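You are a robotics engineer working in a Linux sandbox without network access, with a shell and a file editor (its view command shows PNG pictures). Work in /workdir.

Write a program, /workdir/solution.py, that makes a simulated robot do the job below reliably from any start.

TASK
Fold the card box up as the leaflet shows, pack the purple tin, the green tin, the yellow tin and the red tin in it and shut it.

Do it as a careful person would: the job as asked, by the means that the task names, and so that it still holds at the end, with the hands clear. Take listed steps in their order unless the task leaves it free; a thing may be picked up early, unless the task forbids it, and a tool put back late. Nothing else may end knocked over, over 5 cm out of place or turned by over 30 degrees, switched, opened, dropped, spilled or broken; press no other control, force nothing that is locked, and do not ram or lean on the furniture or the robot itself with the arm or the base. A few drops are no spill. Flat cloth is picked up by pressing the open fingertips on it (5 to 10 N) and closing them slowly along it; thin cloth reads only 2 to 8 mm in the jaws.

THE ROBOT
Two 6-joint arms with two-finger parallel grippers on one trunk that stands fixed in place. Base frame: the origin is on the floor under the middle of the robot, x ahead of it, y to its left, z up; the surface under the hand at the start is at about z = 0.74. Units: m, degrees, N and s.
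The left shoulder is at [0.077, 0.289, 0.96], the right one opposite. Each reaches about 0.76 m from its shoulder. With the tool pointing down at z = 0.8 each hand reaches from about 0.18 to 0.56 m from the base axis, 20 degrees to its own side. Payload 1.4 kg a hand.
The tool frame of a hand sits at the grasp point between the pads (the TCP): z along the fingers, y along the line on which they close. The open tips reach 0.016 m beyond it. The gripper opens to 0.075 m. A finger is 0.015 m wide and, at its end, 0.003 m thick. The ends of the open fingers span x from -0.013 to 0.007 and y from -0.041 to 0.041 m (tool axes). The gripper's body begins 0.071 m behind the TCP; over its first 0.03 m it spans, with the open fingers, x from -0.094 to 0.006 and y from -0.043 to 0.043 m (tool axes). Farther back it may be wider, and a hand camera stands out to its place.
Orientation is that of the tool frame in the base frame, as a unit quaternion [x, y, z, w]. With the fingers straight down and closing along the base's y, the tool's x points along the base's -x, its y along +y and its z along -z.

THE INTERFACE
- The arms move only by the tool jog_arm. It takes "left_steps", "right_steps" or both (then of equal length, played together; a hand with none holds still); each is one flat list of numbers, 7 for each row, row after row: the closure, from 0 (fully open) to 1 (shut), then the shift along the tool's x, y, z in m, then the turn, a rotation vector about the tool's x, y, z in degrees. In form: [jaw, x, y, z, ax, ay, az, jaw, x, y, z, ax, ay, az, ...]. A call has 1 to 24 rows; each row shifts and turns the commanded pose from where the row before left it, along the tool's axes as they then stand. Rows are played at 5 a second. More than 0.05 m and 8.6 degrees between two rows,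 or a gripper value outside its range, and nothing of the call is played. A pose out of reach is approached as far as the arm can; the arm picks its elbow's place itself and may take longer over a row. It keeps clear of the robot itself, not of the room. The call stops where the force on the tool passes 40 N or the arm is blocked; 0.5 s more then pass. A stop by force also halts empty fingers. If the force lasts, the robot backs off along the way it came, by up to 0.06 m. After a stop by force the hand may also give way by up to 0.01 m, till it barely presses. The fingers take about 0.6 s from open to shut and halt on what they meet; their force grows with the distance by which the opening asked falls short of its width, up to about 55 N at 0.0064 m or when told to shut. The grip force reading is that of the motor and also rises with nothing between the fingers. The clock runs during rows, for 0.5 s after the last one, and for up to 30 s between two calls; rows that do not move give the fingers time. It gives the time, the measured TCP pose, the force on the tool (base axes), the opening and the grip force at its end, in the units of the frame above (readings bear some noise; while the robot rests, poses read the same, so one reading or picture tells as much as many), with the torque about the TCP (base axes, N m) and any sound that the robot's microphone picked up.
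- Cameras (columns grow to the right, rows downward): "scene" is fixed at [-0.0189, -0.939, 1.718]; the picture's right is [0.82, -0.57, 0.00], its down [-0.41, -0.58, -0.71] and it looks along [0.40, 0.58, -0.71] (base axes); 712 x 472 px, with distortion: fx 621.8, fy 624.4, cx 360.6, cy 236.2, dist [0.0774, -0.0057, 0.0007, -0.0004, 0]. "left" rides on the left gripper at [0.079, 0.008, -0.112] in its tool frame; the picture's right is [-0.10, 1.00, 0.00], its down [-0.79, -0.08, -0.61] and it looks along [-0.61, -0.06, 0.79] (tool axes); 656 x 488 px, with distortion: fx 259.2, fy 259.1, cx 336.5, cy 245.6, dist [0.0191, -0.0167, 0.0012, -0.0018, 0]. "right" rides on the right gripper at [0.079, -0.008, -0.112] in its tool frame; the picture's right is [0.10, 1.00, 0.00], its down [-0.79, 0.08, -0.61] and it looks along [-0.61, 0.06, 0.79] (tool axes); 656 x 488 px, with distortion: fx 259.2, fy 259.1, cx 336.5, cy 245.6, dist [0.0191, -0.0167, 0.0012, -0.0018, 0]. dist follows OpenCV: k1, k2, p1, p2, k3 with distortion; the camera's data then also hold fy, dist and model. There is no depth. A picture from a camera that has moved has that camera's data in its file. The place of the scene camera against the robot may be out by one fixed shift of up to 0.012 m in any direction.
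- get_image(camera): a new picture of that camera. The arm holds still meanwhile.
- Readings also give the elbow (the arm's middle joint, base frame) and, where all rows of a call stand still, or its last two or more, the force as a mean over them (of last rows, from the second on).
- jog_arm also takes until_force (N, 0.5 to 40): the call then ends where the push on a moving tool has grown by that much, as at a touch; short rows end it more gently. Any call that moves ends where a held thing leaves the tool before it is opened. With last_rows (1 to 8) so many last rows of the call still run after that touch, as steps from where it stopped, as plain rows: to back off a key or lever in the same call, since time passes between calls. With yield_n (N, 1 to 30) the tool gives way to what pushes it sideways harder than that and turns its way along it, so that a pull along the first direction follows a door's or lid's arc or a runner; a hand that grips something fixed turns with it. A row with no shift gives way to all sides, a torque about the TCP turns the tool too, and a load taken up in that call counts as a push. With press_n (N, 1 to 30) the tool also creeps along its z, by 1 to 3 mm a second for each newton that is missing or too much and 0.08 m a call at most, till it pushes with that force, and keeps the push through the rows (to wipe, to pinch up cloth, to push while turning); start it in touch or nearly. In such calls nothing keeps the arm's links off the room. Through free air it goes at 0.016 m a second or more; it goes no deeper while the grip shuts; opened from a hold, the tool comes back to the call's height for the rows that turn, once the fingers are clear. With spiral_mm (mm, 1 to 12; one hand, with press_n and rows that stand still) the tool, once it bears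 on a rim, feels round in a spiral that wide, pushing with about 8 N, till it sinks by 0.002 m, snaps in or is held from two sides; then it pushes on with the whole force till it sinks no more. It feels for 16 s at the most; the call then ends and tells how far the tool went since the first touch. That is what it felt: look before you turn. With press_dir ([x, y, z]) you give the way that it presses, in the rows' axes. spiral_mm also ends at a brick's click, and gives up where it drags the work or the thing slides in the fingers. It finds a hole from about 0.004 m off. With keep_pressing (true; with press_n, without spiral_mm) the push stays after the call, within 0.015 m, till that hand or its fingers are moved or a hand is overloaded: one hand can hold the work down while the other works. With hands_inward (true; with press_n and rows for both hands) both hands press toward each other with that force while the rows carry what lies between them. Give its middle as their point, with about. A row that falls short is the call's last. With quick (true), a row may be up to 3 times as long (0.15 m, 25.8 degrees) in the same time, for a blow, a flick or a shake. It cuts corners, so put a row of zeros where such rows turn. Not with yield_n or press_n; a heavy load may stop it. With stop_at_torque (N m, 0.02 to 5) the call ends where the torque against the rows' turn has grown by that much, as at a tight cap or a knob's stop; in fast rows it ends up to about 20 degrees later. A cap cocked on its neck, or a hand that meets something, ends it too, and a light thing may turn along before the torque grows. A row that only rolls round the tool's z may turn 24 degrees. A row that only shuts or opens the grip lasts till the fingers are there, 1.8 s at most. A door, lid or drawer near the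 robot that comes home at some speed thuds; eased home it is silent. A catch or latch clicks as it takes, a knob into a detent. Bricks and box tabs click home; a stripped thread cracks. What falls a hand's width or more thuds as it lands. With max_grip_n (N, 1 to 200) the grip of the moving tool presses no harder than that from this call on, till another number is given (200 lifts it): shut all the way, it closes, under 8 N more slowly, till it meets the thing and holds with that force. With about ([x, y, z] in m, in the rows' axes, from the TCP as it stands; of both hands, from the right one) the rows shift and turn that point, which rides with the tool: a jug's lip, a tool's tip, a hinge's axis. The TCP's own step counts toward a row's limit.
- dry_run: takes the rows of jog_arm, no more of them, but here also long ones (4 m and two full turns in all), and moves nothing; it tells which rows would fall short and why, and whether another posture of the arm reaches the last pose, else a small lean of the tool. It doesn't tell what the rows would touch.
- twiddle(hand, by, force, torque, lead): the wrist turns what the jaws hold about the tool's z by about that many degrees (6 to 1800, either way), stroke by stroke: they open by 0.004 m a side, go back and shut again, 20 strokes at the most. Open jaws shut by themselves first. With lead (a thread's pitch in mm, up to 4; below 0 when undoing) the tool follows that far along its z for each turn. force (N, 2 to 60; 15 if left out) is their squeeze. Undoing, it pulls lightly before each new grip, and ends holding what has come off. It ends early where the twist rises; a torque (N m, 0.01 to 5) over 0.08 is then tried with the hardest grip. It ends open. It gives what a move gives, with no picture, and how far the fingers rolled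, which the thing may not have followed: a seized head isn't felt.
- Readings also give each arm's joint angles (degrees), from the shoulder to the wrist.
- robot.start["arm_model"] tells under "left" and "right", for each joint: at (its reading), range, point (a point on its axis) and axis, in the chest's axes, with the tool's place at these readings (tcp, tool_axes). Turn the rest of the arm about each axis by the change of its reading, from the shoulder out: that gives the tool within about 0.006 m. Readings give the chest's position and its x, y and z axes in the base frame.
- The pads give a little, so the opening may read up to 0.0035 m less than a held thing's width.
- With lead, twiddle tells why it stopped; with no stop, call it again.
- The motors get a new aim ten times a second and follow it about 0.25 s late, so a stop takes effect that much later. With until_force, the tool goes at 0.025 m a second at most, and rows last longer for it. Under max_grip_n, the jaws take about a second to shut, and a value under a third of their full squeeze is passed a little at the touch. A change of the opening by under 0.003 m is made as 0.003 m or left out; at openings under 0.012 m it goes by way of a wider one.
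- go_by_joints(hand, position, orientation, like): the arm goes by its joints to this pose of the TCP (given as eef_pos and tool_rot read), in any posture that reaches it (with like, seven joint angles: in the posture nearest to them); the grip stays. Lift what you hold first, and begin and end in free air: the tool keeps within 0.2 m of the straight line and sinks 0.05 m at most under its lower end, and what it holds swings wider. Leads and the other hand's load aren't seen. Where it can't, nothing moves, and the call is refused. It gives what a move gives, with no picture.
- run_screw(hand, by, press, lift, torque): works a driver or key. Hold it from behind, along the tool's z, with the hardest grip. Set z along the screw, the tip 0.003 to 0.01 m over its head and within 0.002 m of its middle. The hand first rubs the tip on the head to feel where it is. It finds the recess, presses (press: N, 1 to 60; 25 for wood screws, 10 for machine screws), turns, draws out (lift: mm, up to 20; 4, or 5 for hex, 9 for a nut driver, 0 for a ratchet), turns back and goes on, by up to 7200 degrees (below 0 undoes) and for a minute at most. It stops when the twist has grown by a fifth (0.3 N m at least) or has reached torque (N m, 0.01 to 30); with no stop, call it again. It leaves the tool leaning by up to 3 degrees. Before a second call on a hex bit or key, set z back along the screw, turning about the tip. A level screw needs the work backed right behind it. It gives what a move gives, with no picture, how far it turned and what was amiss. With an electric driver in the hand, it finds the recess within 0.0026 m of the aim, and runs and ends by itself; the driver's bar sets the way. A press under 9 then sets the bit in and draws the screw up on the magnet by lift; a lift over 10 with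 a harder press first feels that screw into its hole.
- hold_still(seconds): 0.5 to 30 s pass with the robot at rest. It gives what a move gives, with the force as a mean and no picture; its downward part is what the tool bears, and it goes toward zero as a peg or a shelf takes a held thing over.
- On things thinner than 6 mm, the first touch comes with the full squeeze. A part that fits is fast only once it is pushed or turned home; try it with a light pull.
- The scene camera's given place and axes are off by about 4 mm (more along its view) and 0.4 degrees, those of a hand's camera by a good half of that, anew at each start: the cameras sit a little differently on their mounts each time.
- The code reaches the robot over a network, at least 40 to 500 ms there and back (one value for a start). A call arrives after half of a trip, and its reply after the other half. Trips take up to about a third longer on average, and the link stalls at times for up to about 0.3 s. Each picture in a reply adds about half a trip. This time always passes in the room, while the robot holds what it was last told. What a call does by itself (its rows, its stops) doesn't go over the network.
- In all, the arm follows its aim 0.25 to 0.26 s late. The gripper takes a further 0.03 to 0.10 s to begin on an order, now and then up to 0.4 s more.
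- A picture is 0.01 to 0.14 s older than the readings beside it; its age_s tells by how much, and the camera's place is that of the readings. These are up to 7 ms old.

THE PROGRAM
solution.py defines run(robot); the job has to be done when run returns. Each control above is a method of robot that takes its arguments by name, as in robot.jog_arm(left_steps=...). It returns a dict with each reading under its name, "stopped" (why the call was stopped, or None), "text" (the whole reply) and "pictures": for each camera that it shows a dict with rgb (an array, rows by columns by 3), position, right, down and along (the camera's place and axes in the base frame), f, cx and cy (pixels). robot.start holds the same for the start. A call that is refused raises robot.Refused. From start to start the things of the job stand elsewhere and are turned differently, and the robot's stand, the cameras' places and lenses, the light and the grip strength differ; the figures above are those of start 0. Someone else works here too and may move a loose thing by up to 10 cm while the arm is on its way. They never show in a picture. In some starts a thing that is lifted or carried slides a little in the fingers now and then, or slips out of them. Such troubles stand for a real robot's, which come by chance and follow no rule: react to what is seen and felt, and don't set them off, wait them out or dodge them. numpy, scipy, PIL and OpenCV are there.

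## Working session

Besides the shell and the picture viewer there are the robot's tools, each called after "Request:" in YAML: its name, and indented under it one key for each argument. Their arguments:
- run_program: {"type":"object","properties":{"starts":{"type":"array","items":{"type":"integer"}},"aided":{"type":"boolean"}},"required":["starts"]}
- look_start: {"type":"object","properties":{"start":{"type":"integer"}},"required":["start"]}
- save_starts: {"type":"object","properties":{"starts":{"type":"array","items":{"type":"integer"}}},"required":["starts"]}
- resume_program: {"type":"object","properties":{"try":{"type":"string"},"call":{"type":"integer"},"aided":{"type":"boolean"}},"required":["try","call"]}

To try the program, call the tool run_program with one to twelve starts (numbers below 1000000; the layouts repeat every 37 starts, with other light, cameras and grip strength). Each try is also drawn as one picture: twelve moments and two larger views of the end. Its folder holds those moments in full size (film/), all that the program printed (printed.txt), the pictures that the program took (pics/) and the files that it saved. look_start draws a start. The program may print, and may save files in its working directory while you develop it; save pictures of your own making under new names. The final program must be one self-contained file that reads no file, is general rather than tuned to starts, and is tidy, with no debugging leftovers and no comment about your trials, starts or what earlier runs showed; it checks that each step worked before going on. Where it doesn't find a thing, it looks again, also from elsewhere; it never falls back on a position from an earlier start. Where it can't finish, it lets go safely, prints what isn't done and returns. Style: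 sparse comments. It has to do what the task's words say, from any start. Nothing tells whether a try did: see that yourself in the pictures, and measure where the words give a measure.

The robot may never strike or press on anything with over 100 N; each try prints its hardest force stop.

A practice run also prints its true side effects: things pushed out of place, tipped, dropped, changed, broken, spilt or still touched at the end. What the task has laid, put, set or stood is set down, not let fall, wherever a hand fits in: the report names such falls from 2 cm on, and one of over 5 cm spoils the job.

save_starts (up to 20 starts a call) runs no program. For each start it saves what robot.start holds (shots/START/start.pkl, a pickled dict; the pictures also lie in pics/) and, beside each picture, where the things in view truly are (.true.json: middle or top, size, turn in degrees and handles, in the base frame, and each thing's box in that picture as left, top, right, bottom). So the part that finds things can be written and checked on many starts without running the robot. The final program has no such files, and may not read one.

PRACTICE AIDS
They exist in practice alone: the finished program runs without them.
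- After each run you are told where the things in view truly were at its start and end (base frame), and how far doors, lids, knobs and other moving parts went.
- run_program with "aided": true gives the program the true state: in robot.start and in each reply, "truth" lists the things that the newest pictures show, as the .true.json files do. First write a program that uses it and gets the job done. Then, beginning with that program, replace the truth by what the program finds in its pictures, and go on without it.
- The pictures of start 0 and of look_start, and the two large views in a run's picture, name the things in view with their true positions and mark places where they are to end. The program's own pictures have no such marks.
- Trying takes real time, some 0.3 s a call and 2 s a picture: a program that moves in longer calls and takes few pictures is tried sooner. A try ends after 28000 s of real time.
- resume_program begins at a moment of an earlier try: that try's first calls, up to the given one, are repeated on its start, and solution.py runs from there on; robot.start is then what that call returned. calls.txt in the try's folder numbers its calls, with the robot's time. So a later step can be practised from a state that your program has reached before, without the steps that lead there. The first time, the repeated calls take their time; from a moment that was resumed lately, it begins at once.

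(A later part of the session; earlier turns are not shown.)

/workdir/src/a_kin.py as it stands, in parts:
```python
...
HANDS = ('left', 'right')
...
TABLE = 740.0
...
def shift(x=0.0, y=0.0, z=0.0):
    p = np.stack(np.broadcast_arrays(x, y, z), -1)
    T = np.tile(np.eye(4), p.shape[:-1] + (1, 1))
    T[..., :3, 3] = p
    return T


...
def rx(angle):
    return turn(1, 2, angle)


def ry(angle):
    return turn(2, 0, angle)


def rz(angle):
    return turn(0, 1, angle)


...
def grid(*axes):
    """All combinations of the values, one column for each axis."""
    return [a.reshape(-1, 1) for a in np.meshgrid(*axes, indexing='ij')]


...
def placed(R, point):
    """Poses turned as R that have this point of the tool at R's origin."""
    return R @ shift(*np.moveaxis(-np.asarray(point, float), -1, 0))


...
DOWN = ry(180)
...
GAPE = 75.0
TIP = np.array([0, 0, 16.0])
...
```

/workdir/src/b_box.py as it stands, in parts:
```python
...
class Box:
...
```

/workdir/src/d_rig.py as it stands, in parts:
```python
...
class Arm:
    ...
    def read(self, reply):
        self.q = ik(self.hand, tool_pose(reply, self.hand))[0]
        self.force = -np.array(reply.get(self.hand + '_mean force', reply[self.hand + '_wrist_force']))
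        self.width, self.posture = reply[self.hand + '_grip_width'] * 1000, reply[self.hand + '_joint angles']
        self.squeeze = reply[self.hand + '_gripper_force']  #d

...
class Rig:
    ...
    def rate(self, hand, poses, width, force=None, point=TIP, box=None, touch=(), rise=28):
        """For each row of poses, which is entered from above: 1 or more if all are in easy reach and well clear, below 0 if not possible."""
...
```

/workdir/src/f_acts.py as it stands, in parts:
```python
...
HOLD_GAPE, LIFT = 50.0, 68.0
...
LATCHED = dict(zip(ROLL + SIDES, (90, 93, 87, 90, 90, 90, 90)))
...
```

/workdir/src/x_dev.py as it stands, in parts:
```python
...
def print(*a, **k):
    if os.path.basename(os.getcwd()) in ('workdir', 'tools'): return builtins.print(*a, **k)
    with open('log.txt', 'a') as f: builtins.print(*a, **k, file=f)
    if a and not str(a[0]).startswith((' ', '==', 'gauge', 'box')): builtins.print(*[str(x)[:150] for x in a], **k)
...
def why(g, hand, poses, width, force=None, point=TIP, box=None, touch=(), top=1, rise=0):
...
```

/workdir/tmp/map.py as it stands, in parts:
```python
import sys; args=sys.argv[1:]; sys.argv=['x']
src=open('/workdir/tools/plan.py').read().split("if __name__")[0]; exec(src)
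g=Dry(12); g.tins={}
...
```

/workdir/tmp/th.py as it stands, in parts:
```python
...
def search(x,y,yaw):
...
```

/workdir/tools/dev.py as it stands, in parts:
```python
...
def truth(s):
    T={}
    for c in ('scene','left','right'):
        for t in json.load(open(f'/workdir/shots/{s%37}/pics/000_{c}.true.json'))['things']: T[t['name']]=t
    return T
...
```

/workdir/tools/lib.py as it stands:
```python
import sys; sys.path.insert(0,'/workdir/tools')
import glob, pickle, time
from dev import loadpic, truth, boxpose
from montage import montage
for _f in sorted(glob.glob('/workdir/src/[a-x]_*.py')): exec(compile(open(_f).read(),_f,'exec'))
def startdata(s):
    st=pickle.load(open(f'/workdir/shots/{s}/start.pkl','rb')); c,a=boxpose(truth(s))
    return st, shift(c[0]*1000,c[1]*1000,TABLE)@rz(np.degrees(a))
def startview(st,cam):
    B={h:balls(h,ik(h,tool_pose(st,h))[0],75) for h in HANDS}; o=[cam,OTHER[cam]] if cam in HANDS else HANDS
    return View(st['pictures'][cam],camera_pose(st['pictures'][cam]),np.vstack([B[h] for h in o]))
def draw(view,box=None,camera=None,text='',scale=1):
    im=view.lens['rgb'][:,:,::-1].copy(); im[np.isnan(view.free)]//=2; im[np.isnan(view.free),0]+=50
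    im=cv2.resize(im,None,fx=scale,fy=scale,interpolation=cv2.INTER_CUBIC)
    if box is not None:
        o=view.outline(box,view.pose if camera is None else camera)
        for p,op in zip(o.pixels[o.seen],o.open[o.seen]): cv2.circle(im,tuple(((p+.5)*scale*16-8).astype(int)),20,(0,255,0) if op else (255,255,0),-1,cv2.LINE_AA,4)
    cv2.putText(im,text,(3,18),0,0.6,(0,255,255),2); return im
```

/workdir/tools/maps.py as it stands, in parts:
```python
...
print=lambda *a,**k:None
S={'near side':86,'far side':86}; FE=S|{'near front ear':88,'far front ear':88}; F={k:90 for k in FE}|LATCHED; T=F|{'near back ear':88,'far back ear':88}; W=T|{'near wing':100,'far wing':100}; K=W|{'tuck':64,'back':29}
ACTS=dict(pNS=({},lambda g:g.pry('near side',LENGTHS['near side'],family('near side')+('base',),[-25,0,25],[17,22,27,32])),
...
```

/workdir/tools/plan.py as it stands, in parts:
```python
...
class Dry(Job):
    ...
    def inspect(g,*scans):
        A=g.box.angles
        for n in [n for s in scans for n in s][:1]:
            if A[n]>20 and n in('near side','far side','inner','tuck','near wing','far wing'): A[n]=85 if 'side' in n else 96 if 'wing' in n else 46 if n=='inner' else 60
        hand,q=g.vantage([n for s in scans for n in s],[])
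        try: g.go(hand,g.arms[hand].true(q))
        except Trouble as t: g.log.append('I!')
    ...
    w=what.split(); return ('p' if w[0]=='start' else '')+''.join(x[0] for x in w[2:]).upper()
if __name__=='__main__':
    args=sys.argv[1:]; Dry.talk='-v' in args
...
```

View /workdir/tmp/m.png

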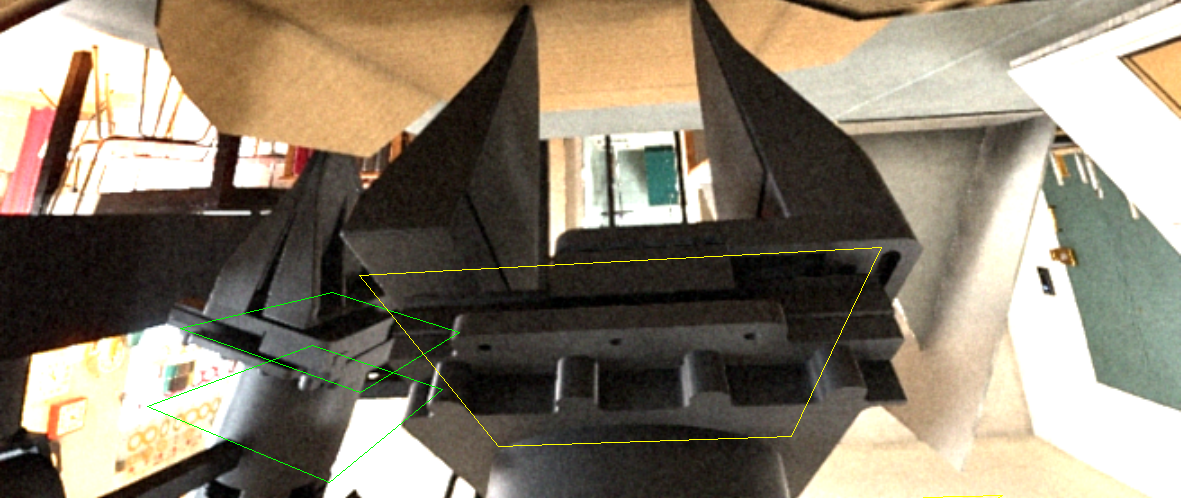

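```bash
cd /workdir; python3 - <<'E'
import glob,re
for f in sorted(glob.glob('runs/09[3-9]*/log.txt')+glob.glob('runs/10*/log.txt')):
    t=open(f).read(); rest={}
    for blk in t.split('== ')[1:]:
        name=blk.split('\n')[0]
        m=re.search(r'v \[(.*?)\] facing \[(.*?)\] lean \[(.*?)\] cant \[(.*?)\] wide \[(.)\]',blk)
        if m:
            lags=[int(float(re.findall(r'-?\d+\.',l)[0 if 'wing' in name or 'side' in name else 1])) for l in blk.split('\n') if l.startswith('   lag')]
            out='FORCE' if 'passed its limit' in blk else 'HELD' if 'held up' in blk else 'slip' if 'slipped over' in blk else 'stop' if 'was stopped' in blk else ''
            print(f[5:16].replace('_start','_').rstrip('/l'),name[9:].replace('near ','n').replace('far ','f')[:5],'w'+m[5],'l'+m[3],'c'+m[4],'r%s'%rest.get(name,''),max(map(abs,lags),default=0),out,end=' | ')
        a=re.findall(r'inspect .*?\d+/\d+ \d+/\d+ fix .*?\b(?:%s)=(\d+)'%(''.join(w[0] for w in name[9:].split()) if ' ' in name[9:] else name[9:]),blk)
        if a: rest[name]=a[-1]
    print()
E
```

```text
093_0 nside w1 l-15 c-10 r16 0  | 093_0 nside w1 l-15 c-10 r16 11  | 093_0 nside w1 l-15 c0 r76 0  | 093_0 nside w1 l-15 c-10 r77 17  | 093_0 fside w1 l-15 c10 r18 0  | 093_0 inner w0 l-35 c-10 r19 0 FORCE | 093_0 inner w0 l-28 c-10 r18 10  | 093_0 nwing w1 l-15 c-10 r14 10  | 093_0 fwing w0 l-15 c0 r18 0  | 093_0 fwing w1 l-15 c10 r32 0  | 093_0 fwing w1 l-15 c10 r20 0 FORCE | 093_0 fwing w1 l-15 c10 r35 0  | 093_0 fwing w1 l-15 c0 r39 0  | 093_0 fwing w1 l-15 c0 r37 0  | 
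093_23 fside w1 l-15 c20 r15 0  | 093_23 nside w1 l-15 c-10 r20 10  | 093_23 nside w1 l-15 c-10 r61 19  | 093_23 nside w1 l-15 c-10 r55 18  | 093_23 nside w1 l-15 c-10 r63 19  | 093_23 nside w1 l-15 c-10 r55 19  | 093_23 inner w1 l-28 c-10 r17 11  | 093_23 nwing w1 l-15 c0 r16 11  | 093_23 fwing w1 l-15 c0 r19 0  | 093_23 tuck w1 l-15 c0 r18 0  | 
094_0 nside w1 l-15 c-10 r15 12  | 094_0 fside w1 l-15 c10 r26 8  | 094_0 inner w0 l-28 c0 r12 0  | 094_0 nwing w1 l-15 c-10 r14 15  | 094_0 fwing w1 l-15 c0 r14 0  | 094_0 tuck w1 l-15 c0 r18 0  | 
094_15 nside w0 l-15 c-10 r17 27 HELD | 094_15 nside w1 l-15 c-20 r27 10  | 094_15 fside w1 l-15 c20 r18 20 HELD | 094_15 fside w1 l-15 c10 r61 11  | 094_15 fside w1 l-15 c10 r79 14  | 094_15 inner w0 l-35 c0 r15 8  | 
094_4 fside w1 l-15 c20 r17 6  | 094_4 nside w1 l-15 c0 r18 7  | 094_4 inner w0 l-28 c-10 r11 6  | 


097_24 fside w1 l-15 c10 r18 0  | 097_24 nside w0 l-15 c-10 r19 23 HELD | 097_24 nside w0 l-15 c0 r22 16  | 097_24 inner w0 l-35 c-10 r14 8  | 097_24 nwing w1 l-15 c-10 r13 19  | 097_24 fwing w0 l-15 c0 r20 10  | 097_24 tuck w0 l-15 c0 r17 0  | 
097_34 fside w1 l-15 c0 r11 0  | 097_34 nside w1 l-8 c-20 r15 10  | 097_34 inner w0 l-35 c-10 r9 20 HELD | 097_34 inner w0 l-35 c-10 r10 7  | 
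097_9 nside w1 l-15 c0 r30 15  | 097_9 fside w1 l-15 c20 r19 8  | 097_9 inner w0 l-28 c-10 r10 14  | 097_9 nwing w1 l-15 c-20 r16 13  | 097_9 fwing w1 l-15 c0 r19 0  | 097_9 tuck w1 l-15 c0 r17 7  | 


100_12 fside w0 l-15 c20 r9 21 HELD | 100_12 fside w1 l-15 c20 r15 9  | 100_12 nside w1 l-8 c-20 r18 10  | 100_12 inner w0 l-35 c-10 r11 7  | 100_12 nwing w1 l-15 c-10 r17 11  | 100_12 fwing w0 l-15 c10 r16 9  | 100_12 tuck w1 l-8 c10 r22 0  | 
100_3 nside w1 l-8 c0 r13 0  | 100_3 fside w1 l-15 c20 r38 27 HELD | 100_3 fside w1 l-15 c0 r9 0  | 100_3 inner w0 l-35 c-10 r14 8  | 100_3 nwing w1 l-15 c-10 r15 10  | 100_3 fwing w1 l-15 c10 r38 28 HELD | 100_3 fwing w1 l-15 c10 r12 0  | 100_3 tuck w1 l-15 c0 r13 10  | 
100_34 fside w1 l-15 c20 r19 9  | 100_34 nside w1 l-8 c-20 r12 17  | 100_34 nside w1 l-15 c-10 r79 0  | 100_34 inner w0 l-35 c-20 r12 6  | 100_34 nwing w1 l-15 c-10 r12 12  | 100_34 fwing w1 l-15 c20 r19 0  | 100_34 tuck w1 l-15 c0 r12 0  | 
102_12 fside w1 l-15 c20 r21 0 stop | 102_12 fside w1 l-15 c20 r22 12  | 102_12 nside w1 l3 c-10 r16 0 FORCE | 102_12 nside w1 l10 c-20 r14 0 FORCE | 102_12 nside w1 l10 c-20 r17 0 FORCE | 102_12 nside w1 l10 c-20 r17 0 FORCE | 102_12 nside w1 l3 c-10 r18 14  | 102_12 inner w0 l-28 c0 r17 0  | 
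102_26 fside w1 l-15 c10 r17 0 stop | 102_26 fside w1 l-15 c10 r16 7  | 102_26 nside w1 l-15 c-10 r16 10  | 102_26 inner w0 l-28 c-10 r13 12  | 102_26 nwing w0 l-15 c0 r16 24 HELD | 102_26 nwing w0 l-15 c0 r21 0 FORCE | 102_26 nwing w0 l-15 c-10 r19 0 FORCE | 102_26 nwing w0 l-15 c0 r19 25 HELD | 102_26 nwing w0 l-15 c0 r24 21 HELD | 102_26 nwing w0 l-15 c-10 r25 9  | 102_26 fwing w1 l-8 c10 r14 0  | 102_26 tuck w1 l-15 c10 r19 8  | 
102_47 nside w1 l-15 c-10 r16 8  | 102_47 fside w1 l-15 c10 r17 7  | 102_47 inner w0 l-28 c-10 r14 7  | 102_47 nwing w1 l-15 c-10 r15 12  | 102_47 fwing w1 l-15 c10 r16 0  | 102_47 tuck w1 l-15 c0 r18 0  | 
```

```bash
cd /workdir
cat tmp/p1.txt | tail -5 | cut -c1-250; cat > tmp/th.py <<'E'
import sys; sys.argv=['x']
src=open('/workdir/tools/plan.py').read().split("if __name__")[0]; exec(src)
print({s:(np.array(truth(s)['purple tin']['centre'][:2])*1000).round().astype(int).tolist() for s in range(37) if truth(s)['purple tin']['centre'][0]<0.28})
for s in (8,12,5):
  g=Dry(s); g.box=Box(shift(400,-60,TABLE),LATCHED|{'near back ear':88,'far back ear':88,'back':30,'near wing':95,'far wing':95,'tuck':55}); print(s,g.tins,g.top)
  place=g.tins.pop('purple')
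  roll,tilt,cant=grid(np.arange(-180,180,15),np.r_[-45,-36:37:12],[-12,0,12])
  P=shift(*place)@shift(z=np.array([0,LIFT]))@placed(rz(roll)@shift(z=9)@ry(tilt)@rx(cant)@DOWN,TIP)
  for h in HANDS:
    sc=g.rate(h,P,GAPE,rise=0); k=np.argsort(-sc)[:3]; print(h,[(roll[i,0],tilt[i,0],cant[i,0],round(sc[i],2)) for i in k].__str__().replace('np.int64','').replace('np.float64','')); why(g,h,P[cant[:,0]==0],GAPE,top=3)
E
OMP_NUM_THREADS=1 python3 tmp/th.py
```

```text
30 411 -248  11 lf160  89s | ->380,-212,-10 ->340,-236,-5 ->370,-224,-20 ->390,-104,-10 NW:0.2 ->360,-104,-10 ->400,28,5
31 383 -143 -12 lf200  60s | ->420,-116,5 ->400,16,-5 GT:0.3 ->430,28,-5 ->400,28,-5
32 401 -107  -1 lf167  59s | ->360,-104,-10 ->400,-116,-5 ->390,-8,-5 ->420,-8,-5 YT:0.2
35 414 -131   0 lf217  48s | ->400,-128,-10 ->410,-44,0 ->410,64,10
 4 352   20  -3 lf220  90s | ->400,4,-5 ->410,-8,-10 ->380,52,0
{1: [247, 244], 2: [221, 210], 3: [235, 179], 5: [219, 160], 6: [273, 6], 8: [214, 196], 12: [210, 165], 16: [276, 256], 17: [254, 282], 20: [248, 85], 25: [257, 149], 28: [269, 135], 29: [249, 51], 34: [234, 126], 36: [231, 234]}
8 {'purple': array([203., 191., 740.]), 'green': array([297., 195., 740.]), 'yellow': array([415., 203., 740.]), 'red': array([488., 204., 740.])} [[ 158. -478.]
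 [ 518.  267.]]
left [((15), (24), (12), (0.2)), ((0), (36), (0), (0.02)), ((-15), (24), (-12), (0.01))]
  why left green[0]=0.02 table[0]=0.43 yellow[0]=1.74
  why left trunk[0]=-0.10 green[0]=0.27 board[0]=1.03
  why left trunk[0]=-0.10 green[0]=0.20 board[0]=1.03
right [((60), (-12), (-12), (-0.05)), ((-30), (24), (0), (-0.1)), ((-45), (24), (0), (-0.1))]
  why right trunk[0]=-0.10 green[0]=0.20 board[0]=1.03
  why right trunk[1]=-0.10 green[0]=0.13 board[0]=1.12
  why right green[0]=-0.51 trunk[1]=-0.05 table[0]=0.43
12 {'purple': array([199., 160., 740.]), 'green': array([280., 185., 740.]), 'yellow': array([368., 199., 740.]), 'red': array([456., 199., 740.])} [[ 109. -478.]
 [ 477.  267.]]
left [((30), (24), (12), (0.32)), ((15), (36), (0), (0.22)), ((45), (-36), (12), (-0.01))]
  why left green[0]=0.22 table[0]=0.43 yellow[0]=0.73
  why left green[0]=-0.32 trunk[1]=0.26 table[0]=0.43
  why left trunk[1]=-0.38 green[0]=-0.03 top[0]=0.23
right [((-165), (12), (-12), (-0.02)), ((-165), (0), (0), (-0.02)), ((-165), (36), (-12), (-0.07))]
  why right trunk[0]=-0.16 j4[1]=0.46 board[0]=1.05
  why right trunk[1]=-0.38 green[0]=-0.03 table[0]=0.43
  why right trunk[0]=-0.39 green[0]=-0.06 board[0]=0.87
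5 {'purple': array([208., 155., 740.]), 'green': array([316., 151., 740.]), 'yellow': array([413., 150., 740.]), 'red': array([512.,  68., 740.])} [[ 159. -528.]
 [ 520.  217.]]
left [((45), (24), (0), (0.31)), ((-45), (24), (0), (0.29)), ((-30), (24), (0), (0.29))]
  why left trunk[1]=0.31 green[0]=0.36 board[0]=1.33
  why left green[0]=0.29 trunk[1]=0.31 board[0]=1.33
  why left trunk[0]=0.29 green[0]=0.29 board[0]=1.23
right [((-45), (24), (0), (0.29)), ((-30), (24), (0), (0.29)), ((165), (-45), (0), (0.23))]
  why right green[0]=0.29 trunk[1]=0.31 board[0]=1.33
  why right trunk[0]=0.29 green[0]=0.29 board[0]=1.23
  why right j4[1]=0.23 trunk[0]=0.59 green[0]=0.89
```

```bash
cd /workdir; ls; wc -l src/*.py
```

```text
__pycache__
pics
runs
shots
solution.py
src
start0
tmp
tools
   210 src/a_kin.py
    98 src/b_box.py
   260 src/c_see.py
   338 src/d_rig.py
   266 src/e_eyes.py
   536 src/f_acts.py
   216 src/g_job.py
   126 src/x_dev.py
    16 src/y_run.py
  2066 total
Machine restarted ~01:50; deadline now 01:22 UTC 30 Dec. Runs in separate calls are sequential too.
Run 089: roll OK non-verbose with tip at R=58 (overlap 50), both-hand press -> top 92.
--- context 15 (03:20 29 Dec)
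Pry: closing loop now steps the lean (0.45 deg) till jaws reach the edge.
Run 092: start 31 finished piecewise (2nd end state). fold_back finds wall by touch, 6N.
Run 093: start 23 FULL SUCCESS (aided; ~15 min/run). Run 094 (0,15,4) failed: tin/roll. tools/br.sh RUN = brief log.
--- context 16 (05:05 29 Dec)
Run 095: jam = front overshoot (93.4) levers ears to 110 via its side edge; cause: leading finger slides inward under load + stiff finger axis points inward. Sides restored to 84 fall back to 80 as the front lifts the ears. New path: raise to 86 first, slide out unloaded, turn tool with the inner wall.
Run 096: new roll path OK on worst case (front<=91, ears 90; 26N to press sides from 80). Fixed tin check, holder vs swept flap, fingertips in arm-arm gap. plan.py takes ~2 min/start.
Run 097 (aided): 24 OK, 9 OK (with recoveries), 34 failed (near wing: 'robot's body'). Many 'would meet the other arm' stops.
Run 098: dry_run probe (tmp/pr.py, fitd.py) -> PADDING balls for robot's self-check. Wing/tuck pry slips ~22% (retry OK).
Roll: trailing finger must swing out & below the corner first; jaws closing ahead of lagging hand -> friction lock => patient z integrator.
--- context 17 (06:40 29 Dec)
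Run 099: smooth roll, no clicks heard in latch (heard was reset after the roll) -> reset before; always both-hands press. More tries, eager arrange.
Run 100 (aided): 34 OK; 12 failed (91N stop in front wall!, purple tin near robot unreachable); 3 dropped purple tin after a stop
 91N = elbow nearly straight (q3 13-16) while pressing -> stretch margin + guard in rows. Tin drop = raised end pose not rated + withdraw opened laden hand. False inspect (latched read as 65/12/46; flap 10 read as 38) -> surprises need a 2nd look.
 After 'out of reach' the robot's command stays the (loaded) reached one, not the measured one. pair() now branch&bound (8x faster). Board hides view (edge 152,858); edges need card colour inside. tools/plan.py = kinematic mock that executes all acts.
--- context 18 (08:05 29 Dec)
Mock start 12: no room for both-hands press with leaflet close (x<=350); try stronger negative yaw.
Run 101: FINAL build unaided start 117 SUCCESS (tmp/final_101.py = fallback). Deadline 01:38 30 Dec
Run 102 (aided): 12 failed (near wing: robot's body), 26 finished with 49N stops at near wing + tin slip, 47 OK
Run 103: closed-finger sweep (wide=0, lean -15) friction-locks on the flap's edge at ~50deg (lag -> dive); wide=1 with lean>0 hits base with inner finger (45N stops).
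```

```bash
cd /workdir; cat src/d_rig.py
```

```text
# Spread of what is calibrated: joint offsets, the camera's mount, the arm's foot.
CAL_SPREAD = np.r_[[3.5] * 6, [1.5] * 3, [0.23] * 3, [4] * 3, [0.57] * 3]
Step = namedtuple('Step', 'pose width force point', defaults=(None, np.zeros(3), TIP))


class Arm:
    """One arm's readings, and the model that turns them into true poses."""

    def __init__(self, hand, reply):
        self.hand, self.cal = hand, np.zeros(18)
        self.sag, self.way = np.zeros(6), np.zeros(6)
        self.read(reply)
        self.resync()
        self.step, self.gape, self.astray = Step(self.command), GAPE, False
        self.lens = reply['pictures'][hand]
        self.mount = inv(self.command) @ camera_pose(self.lens)

    def read(self, reply):
        self.q = ik(self.hand, tool_pose(reply, self.hand))[0]
        self.force = -np.array(reply.get(self.hand + '_mean force', reply[self.hand + '_wrist_force']))
        self.width, self.posture = reply[self.hand + '_grip_width'] * 1000, reply[self.hand + '_joint angles']
        self.squeeze = reply[self.hand + '_gripper_force']  #d

    def resync(self):
        self.command, self.aim = fk(self.hand, self.q), self.q - self.sag

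    def foot(self, cal):
        return shoulder(self.hand) @ twist(cal[12:]) @ inv(shoulder(self.hand))

    def true(self, q, cal=None):
        cal = self.cal if cal is None else cal
        return self.foot(cal) @ fk(self.hand, q + cal[:6])

    def camera(self, q, cal=None):
        cal = self.cal if cal is None else cal
        return self.true(q, cal) @ self.mount @ twist(cal[6:12])

    def solve(self, T):
        q, slack = ik(self.hand, inv(self.foot(self.cal)) @ T)
        return q - self.cal[:6], slack

    def balls(self, q, width):
        return apply(self.foot(self.cal), balls(self.hand, q + self.cal[:6], width))

    @property
    def strain(self):
        return ik(self.hand, self.command)[0] - self.sag - self.q

    @property
    def links(self):
        """Joint angles with the flex that lies beyond the encoders."""
        return self.q - FLEX * (self.strain - np.clip(self.strain, -STICTION, STICTION))

    @property
    def pose(self):
        return self.true(self.links)

    @property
    def goal(self):
        return self.true(self.aim)

    def loaded(self, q, force, point):
        """The joint command under which the arm stands at q and exerts the force."""
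        return q + self.sag + (1 + FLEX) * (compliance(self.hand, q, point) @ np.asarray(force, float)[..., None])[..., 0]

    def rows(self, step):
        q = self.solve(step.pose)[0]
        q = np.clip(q + max(LOWEST[2] - q[2], 0) * np.array([0, -0.5, 1, -0.5, 0, 0]), LOWEST, HIGHEST)
        self.way = np.clip(self.way + (q - self.aim) / (0.5 * STICTION), -1, 1)
        self.step, self.aim, self.gape = step, q, self.gape if step.width is None else float(np.clip(step.width, 0, GAPE))
        target = fk(self.hand, np.clip(self.loaded(q, step.force, step.point) + 0.7 * self.way * STICTION, LOWEST, HIGHEST))
        change = untwist(inv(self.command) @ target)
        for left in range(1 + int(max(norm(change[:3]) / 45, norm(change[3:]) / 8.4)), 0, -1):
            change = untwist(inv(self.command) @ target) / left
            self.command = self.command @ twist(change)
            yield [1 - self.gape / GAPE, *change[:3] / 1000, *change[3:]]


def between(A, B, pace=25.0, point=TIP):
    """Poses that take a point of the tool along a straight line from A to B."""
    change = untwist(inv(A @ shift(*point)) @ B @ shift(*point))
    count = 1 + int(max(norm(change[:3]) / pace, norm(change[3:]) / 7))
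    return [A @ shift(*point) @ twist(change * (i + 1) / count) @ shift(*-point) for i in range(count)]


def reach(q):
    return np.minimum(q - LOWEST, HIGHEST - q).min(-1) / 7


def off_trunk(hand, q, width):
    centres, foot = balls(hand, q, width), Solid(shoulder(hand) @ shift(10, 0, -10), np.array([0, 0, 55]), 55)
    return (np.minimum(distance(BOARD, centres), np.where(FROM_TIP < 200, distance(foot, centres), np.inf)) - RADII - 7).min(-1) / 12


def apart(ours, theirs):
    """The room between each of our ways and each of theirs."""
    radii, gaps = RADII[BULKY], []
    for way in ours:
        squares = [cdist(way[k], theirs[:, k].reshape(-1, 3), 'sqeuclidean').reshape(-1, len(radii), len(theirs), theirs.shape[2]).min(0) for k in (0, 1)]
        squares = np.minimum(*squares).reshape(len(radii), len(theirs), -1, len(radii)).min(2)
        gaps.append((np.sqrt(squares) - radii[:, None, None] - radii).min((0, 2)))
    return (np.array(gaps) - 3) / 20


def rows_of(conditions, rows, count):
    return {key: value[rows] if np.ndim(value) > 1 and len(value) == count else value for key, value in conditions.items()}


def merit(score, cost):
    return np.minimum(score, 1) + 0.2 * score - cost - 10 * (score < 0.1)


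def shortlist(score, cost, count):
    order = np.argsort(-merit(score, np.ravel(cost)))
    return order[(score > 0.05)[order] & (np.ravel(cost) < 50)[order]][:count]


class Rig:
    """Both arms, what stands around them, and moves that keep clear of it."""

    def __init__(self, robot):
        self.robot = robot
        self.arms = {hand: Arm(hand, robot.start) for hand in HANDS}
        self.box, self.tins, self.fixtures = None, {}, dict(FIXTURES)
        self.heard, self.busy, self.laden, self.merits, self.setbacks = '', {}, set(), [], 0

    def call(self, name, **args):
        reply = getattr(self.robot, name)(**args)
        if 'left_eef_pos' in reply:
            for arm in self.arms.values():
                arm.read(reply)
        self.heard += ''.join(line for line in reply.get('text', '').splitlines() if line.startswith('heard'))
        return reply

    def play(self, hand, steps, **options):
        """Card that slides out of the jaws stops a call, too, but does no harm."""
        arm, other = self.arms[hand], self.arms[OTHER[hand]]
        rows = [(i, row, arm.command) for i, step in enumerate(steps) for row in arm.rows(step)]
        for first in range(0, len(rows), 24):
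            part = rows[first:first + 24]
            reply = self.call('jog_arm', **{hand + '_steps': [x for _, row, _ in part for x in row]}, **options)
            reason = reply['stopped'] or ''.join(line for line in reply['text'].splitlines() if 'out of reach' in line)
            if not reason:
                continue
            print(' slid' if 'left the tool' in reason else 'STOP', hand, reason[:20 if 'left the tool' in reason else 200])  #d
            if 'left the tool' not in reason: self.stopped(hand, steps, rows, first, reply)  #d
            i, _, command = part[:int((re.findall(r'row (\d+)', reason) + [24])[0])][-1]
            arm.resync()
            arm.astray = other.astray = True
            if not reply['stopped'] and norm(steps[i].force) > 3:
                arm.command = command
            slack = other.step.force[2] < -8 < other.force[2]
            if slack:
                print('  slack', other.force.round())  #d
                other.resync()
            if 'left the tool' not in reason or hand in self.laden:
                raise Trouble(f'the {hand} arm was stopped')
            self.play(other.hand, [other.step] * 3 * int(slack))
            return self.play(hand, steps[i:], **options)

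    def move(self, hand, pose, width=None, force=np.zeros(3), point=TIP, pace=25.0, rest=1, **options):
        poses = between(self.arms[hand].goal, pose, pace, point)
        self.play(hand, [Step(T, width, force, point) for T in poses + [pose] * rest], **options)

    def rate(self, hand, poses, width, force=None, point=TIP, box=None, touch=(), rise=28):
        """For each row of poses, which is entered from above: 1 or more if all are in easy reach and well clear, below 0 if not possible."""
        arm = self.arms[hand]
        q, slack = arm.solve(poses)
        pushed, above = q if force is None else arm.loaded(q, force, point), arm.solve(shift(z=rise) @ poses[:, 0])[0]
        slack = slack - (0 if force is None else 0.35 * norm(force, axis=-1))
        score = np.minimum(np.min([reach(q), reach(pushed), np.minimum(slack / 12, 1.5)], (0, 2)), 0.1 + reach(above))
        live = score > 0
        if live.any():
            width = np.broadcast_to(width, slack.shape)[live]
            clear = self.clearance(arm.balls(q[live], width), (box or self.box).pick((live,)), touch)
            trunk = np.minimum(off_trunk(hand, pushed[live], width).min(-1), 0.1 + off_trunk(hand, above[live], width[:, 0]))
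            score[live] = np.min([score[live], clear.min(-1), trunk], 0)
        return score

    def clearance(self, centres, box, touch):
        need = np.minimum(0.2 * FROM_TIP, 20)
        solids = self.fixtures | {name: tin_solid(place) for name, place in self.tins.items()} | box.solids()
        score = np.full(centres.shape[:-2], 1.5)
        for name, solid in solids.items():
            gap = np.where(REAL, distance(solid, centres) - RADII, np.inf)
            if name in touch:
                gap = np.where(ON_FINGER, np.inf, gap / need)
            elif name == 'table':
                gap = np.where(FROM_TIP > 15, gap / need, np.inf)
            else:
                gap = gap / (need + 4)
            score = np.minimum(score, gap.min(-1))
        return score

    def bulk(self, hand, poses, width, force=None, point=TIP, **_):
        """For each row of poses, the arm's larger balls where they truly are and where the robot is told to put them."""
        arm = self.arms[hand]
        q = arm.solve(poses)[0]
        told = balls(hand, q if force is None else arm.loaded(q, force, point), width)
        return np.stack([arm.balls(q, width), told], 1)[..., BULKY, :].reshape(len(poses), 2, -1, 3)

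    def room(self, hand, bulk):
        other = self.arms[OTHER[hand]]
        told = balls(other.hand, ik(other.hand, other.command)[0], other.width)
        return apart(bulk, np.array([[other.balls(other.links, other.width), told]])[..., BULKY, :])[:, 0]

    def shaken(self, cost):
        """After a setback, another of the good ways gets its turn."""
        return cost + 0.5 * bool(self.setbacks) * np.random.default_rng(self.setbacks).random(np.shape(cost))

    def choose(self, hands, poses, width, cost, what, **conditions):
        """The best of these hands and its best row of poses."""
        scores = np.array([self.rate(hand, poses, width, **conditions) for hand in hands])
        merits = merit(scores, np.ravel(self.shaken(cost)))
        best = np.unravel_index(np.argmax(merits), merits.shape)
        self.planned(what, scores[best], np.ravel(cost)[best[1]], hands[best[0]])  #d
        if scores[best] < 0.05:
            raise Unreachable('found no way to ' + what)
        self.merits.append(merits[best])
        return hands[best[0]], best[1]

    def go(self, hand, pose, width=None):
        """Goes through free air; the other hand makes way if it has to."""
        other, way = OTHER[hand], self.route(hand, pose, width)
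        if other not in self.busy and (way is None or self.room(hand, self.bulk(hand, np.array([way]), GAPE))[0] < 2):
            self.park(other)
            way = self.route(hand, pose, width)
        self.travel(hand, way, width)

    def park(self, hand):
        pose = shift(280, 330 * SIDE[hand], 960) @ DOWN
        if abs(untwist(inv(pose) @ self.arms[hand].goal)).max() > 15:
            self.travel(hand, self.route(hand, pose))

    def travel(self, hand, way, width=None):
        arm = self.arms[hand]
        if way is None:
            raise Trouble(f'found no way for the {hand} hand to move')
        self.play(hand, [Step(T, width) for T in way + way[-1:] * 2])
        if arm.astray or abs(arm.aim - arm.q).max() > 2:
            print('  astray', hand, arm.astray, (arm.aim - arm.q).round(1))  #d
            # Rows are relative, so after a stop the commanded pose is set anew.
            with suppress(self.robot.Refused):
                quaternion = Rotation.from_matrix(arm.command[:3, :3]).as_quat()
                self.call('go_by_joints', hand=hand, position=list(arm.command[:3, 3] / 1000), orientation=list(quaternion), like=list(arm.posture))
                self.play(hand, [Step(way[-1])] * 2)
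                arm.astray = False
            print('  astray', hand, arm.astray, (arm.aim - arm.q).round(1))  #d
        arm.sag = np.clip(arm.sag + 0.5 * (arm.aim - arm.q), -0.8, 0.8)

    def route(self, hand, pose, width=None):
        """The shortest clear way through raised, withdrawn and random poses, or None."""
        arm = self.arms[hand]
        width = max(arm.gape if width is None else width, arm.width)
        ends = np.array([arm.goal, pose])
        q = arm.solve(ends)[0]
        along_way, turned, x, y, z = np.random.default_rng(0).random((5, 70, 1))
        spots = arm.true(q[0] + (q[1] - q[0]) * np.clip(2 * turned[:, 0, None] - 0.5, 0, 1))
        spots[:, :3, 3] = ends[0, :3, 3] + (ends[1] - ends[0])[:3, 3] * along_way + np.c_[200 * x - 110, (260 * y - 40) * SIDE[hand], 170 * z]
        near = [shift(z=d) @ ends for d in (30, 70, 130)] + [ends @ shift(z=-d) for d in (30, 70)]
        nodes = np.vstack([q, arm.solve(np.concatenate(near + [spots]))[0]])

        def margins(q):
            true = arm.balls(q, width)
            room = self.room(hand, np.stack([true, balls(hand, q, width)], 1)[..., BULKY, :])
            return np.min([reach(q), self.clearance(true, self.box, ()), off_trunk(hand, q, width), room - 0.2], 0)

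        def span(a, b):
            return norm((a - b) * [7, 7, 6, 3, 3, 2], axis=-1)

        scores = margins(nodes)
        wanted = np.minimum(scores[:2], 0.8) - 0.1
        nodes = nodes[(scores > 0.5) | (np.arange(len(nodes)) < 2) | ((np.arange(len(nodes)) < 12) & (scores > wanted.min()))]
        cost, worst = span(nodes[:, None], nodes) + 40, {}
        for _ in range(80):
            before = dijkstra(cost, indices=1, return_predecessors=True)[1]
            path = [0]
            while path[-1] != 1:
                path.append(before[path[-1]])
            legs = [tuple(sorted(leg)) for leg in zip(path, path[1:])]
            if all(leg in worst for leg in legs):
                break
            for a, b in set(legs) - set(worst):
                q = np.linspace(nodes[a], nodes[b], 3 + int(span(nodes[a], nodes[b]) / 18))
                need = np.minimum(0.8, (wanted + span(q[:, None], nodes[:2]) / 150).min(1))
                lack = np.maximum(need - margins(q), 0)
                worst[a, b] = lack.max()
                cost[a, b] = cost[b, a] = cost[a, b] + 3000 * lack.max() ** 2 + 100 * lack.sum()
        lack = max(worst.get(leg, 9) for leg in legs)
        if lack > 0.2: print('  route', hand, 'lack %.2f' % lack, wanted.round(2))  #d
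        if lack > 0.6:
            return None
        way = []
        for a, b in zip(nodes[path], nodes[path[1:]]):
            way += list(arm.true(np.linspace(a, b, 1 + len(between(arm.true(a), arm.true(b), 35)))[1:]))
        return way

    def land(self, hand, pose, point=TIP):
        """Lowers the hand till it touches; tells how much higher than in the pose that was."""
        arm = self.arms[hand]
        self.move(hand, shift(z=7) @ pose, pace=7, rest=2)
        free, sag = arm.force[2], apply(arm.pose, point)[2] - apply(pose, point)[2] - 7
        for height in (3.5, 1.5, -0.5, -2.5, -5, -8, -12, -16):
            self.move(hand, shift(z=height) @ pose, rest=2)
            found = apply(arm.pose, point)[2] - apply(pose, point)[2]
            # A leaning tool gives way before much force shows.
            if arm.force[2] < free - 3.5 or found - height > max(sag, 0) + 4.5:
                print('  land', hand, height, 'F %.1f -> %.1f' % (free, arm.force[2]), (apply(arm.pose, point) - apply(pose, point)).round(1), 'sag %.1f' % sag)  #d
                return found
        raise Trouble(f'the {hand} hand felt nothing under it')

    def follow(self, hand, steps, bias=np.zeros(3), gain=0.15, most=5):
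        """Plays the steps two at a time, pushing harder or less as the soft wrist lags or leads."""
        arm = self.arms[hand]
        for k in range(0, len(steps), 2):
            part = [step._replace(force=step.force + bias) for step in steps[k:k + 2]]
            self.play(hand, part + part[-1:])
            lag = apply(part[-1].pose, part[-1].point) - apply(arm.pose, part[-1].point)
            bias = np.clip(bias + gain * lag, -most, most)
            self.trace(hand, k, part[-1], lag)  #d
            if norm(lag) > 20:
                raise Trouble(f'the {hand} hand is held up')
        return bias

    def withdraw(self):
        """Takes both hands off whatever they touch."""
        for hand in sorted(HANDS, key=lambda hand: self.busy.get(hand) == 'holds'):
            arm = self.arms[hand]
            self.busy.pop(hand, None)
            with suppress(Trouble):
                self.play(hand, [Step(arm.pose, arm.width + 12)] * 3, max_grip_n=200)
            aside, up, back = np.array([(0, 40, 20), (0, 40, 0), (0, 20, 30), (0, 0, 45), (15, 25, 0), (40, 20, 0)]).T
            ways = shift(0, aside * SIDE[hand], up) @ arm.pose @ shift(z=-back)
            score = np.minimum(self.rate(hand, ways[:, None], arm.gape, rise=0), self.room(hand, self.bulk(hand, ways[:, None], arm.gape)))
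            with suppress(Trouble):
                self.move(hand, ways[np.argmax(np.minimum(score, 0.5) - aside / 100)], pace=12)
```

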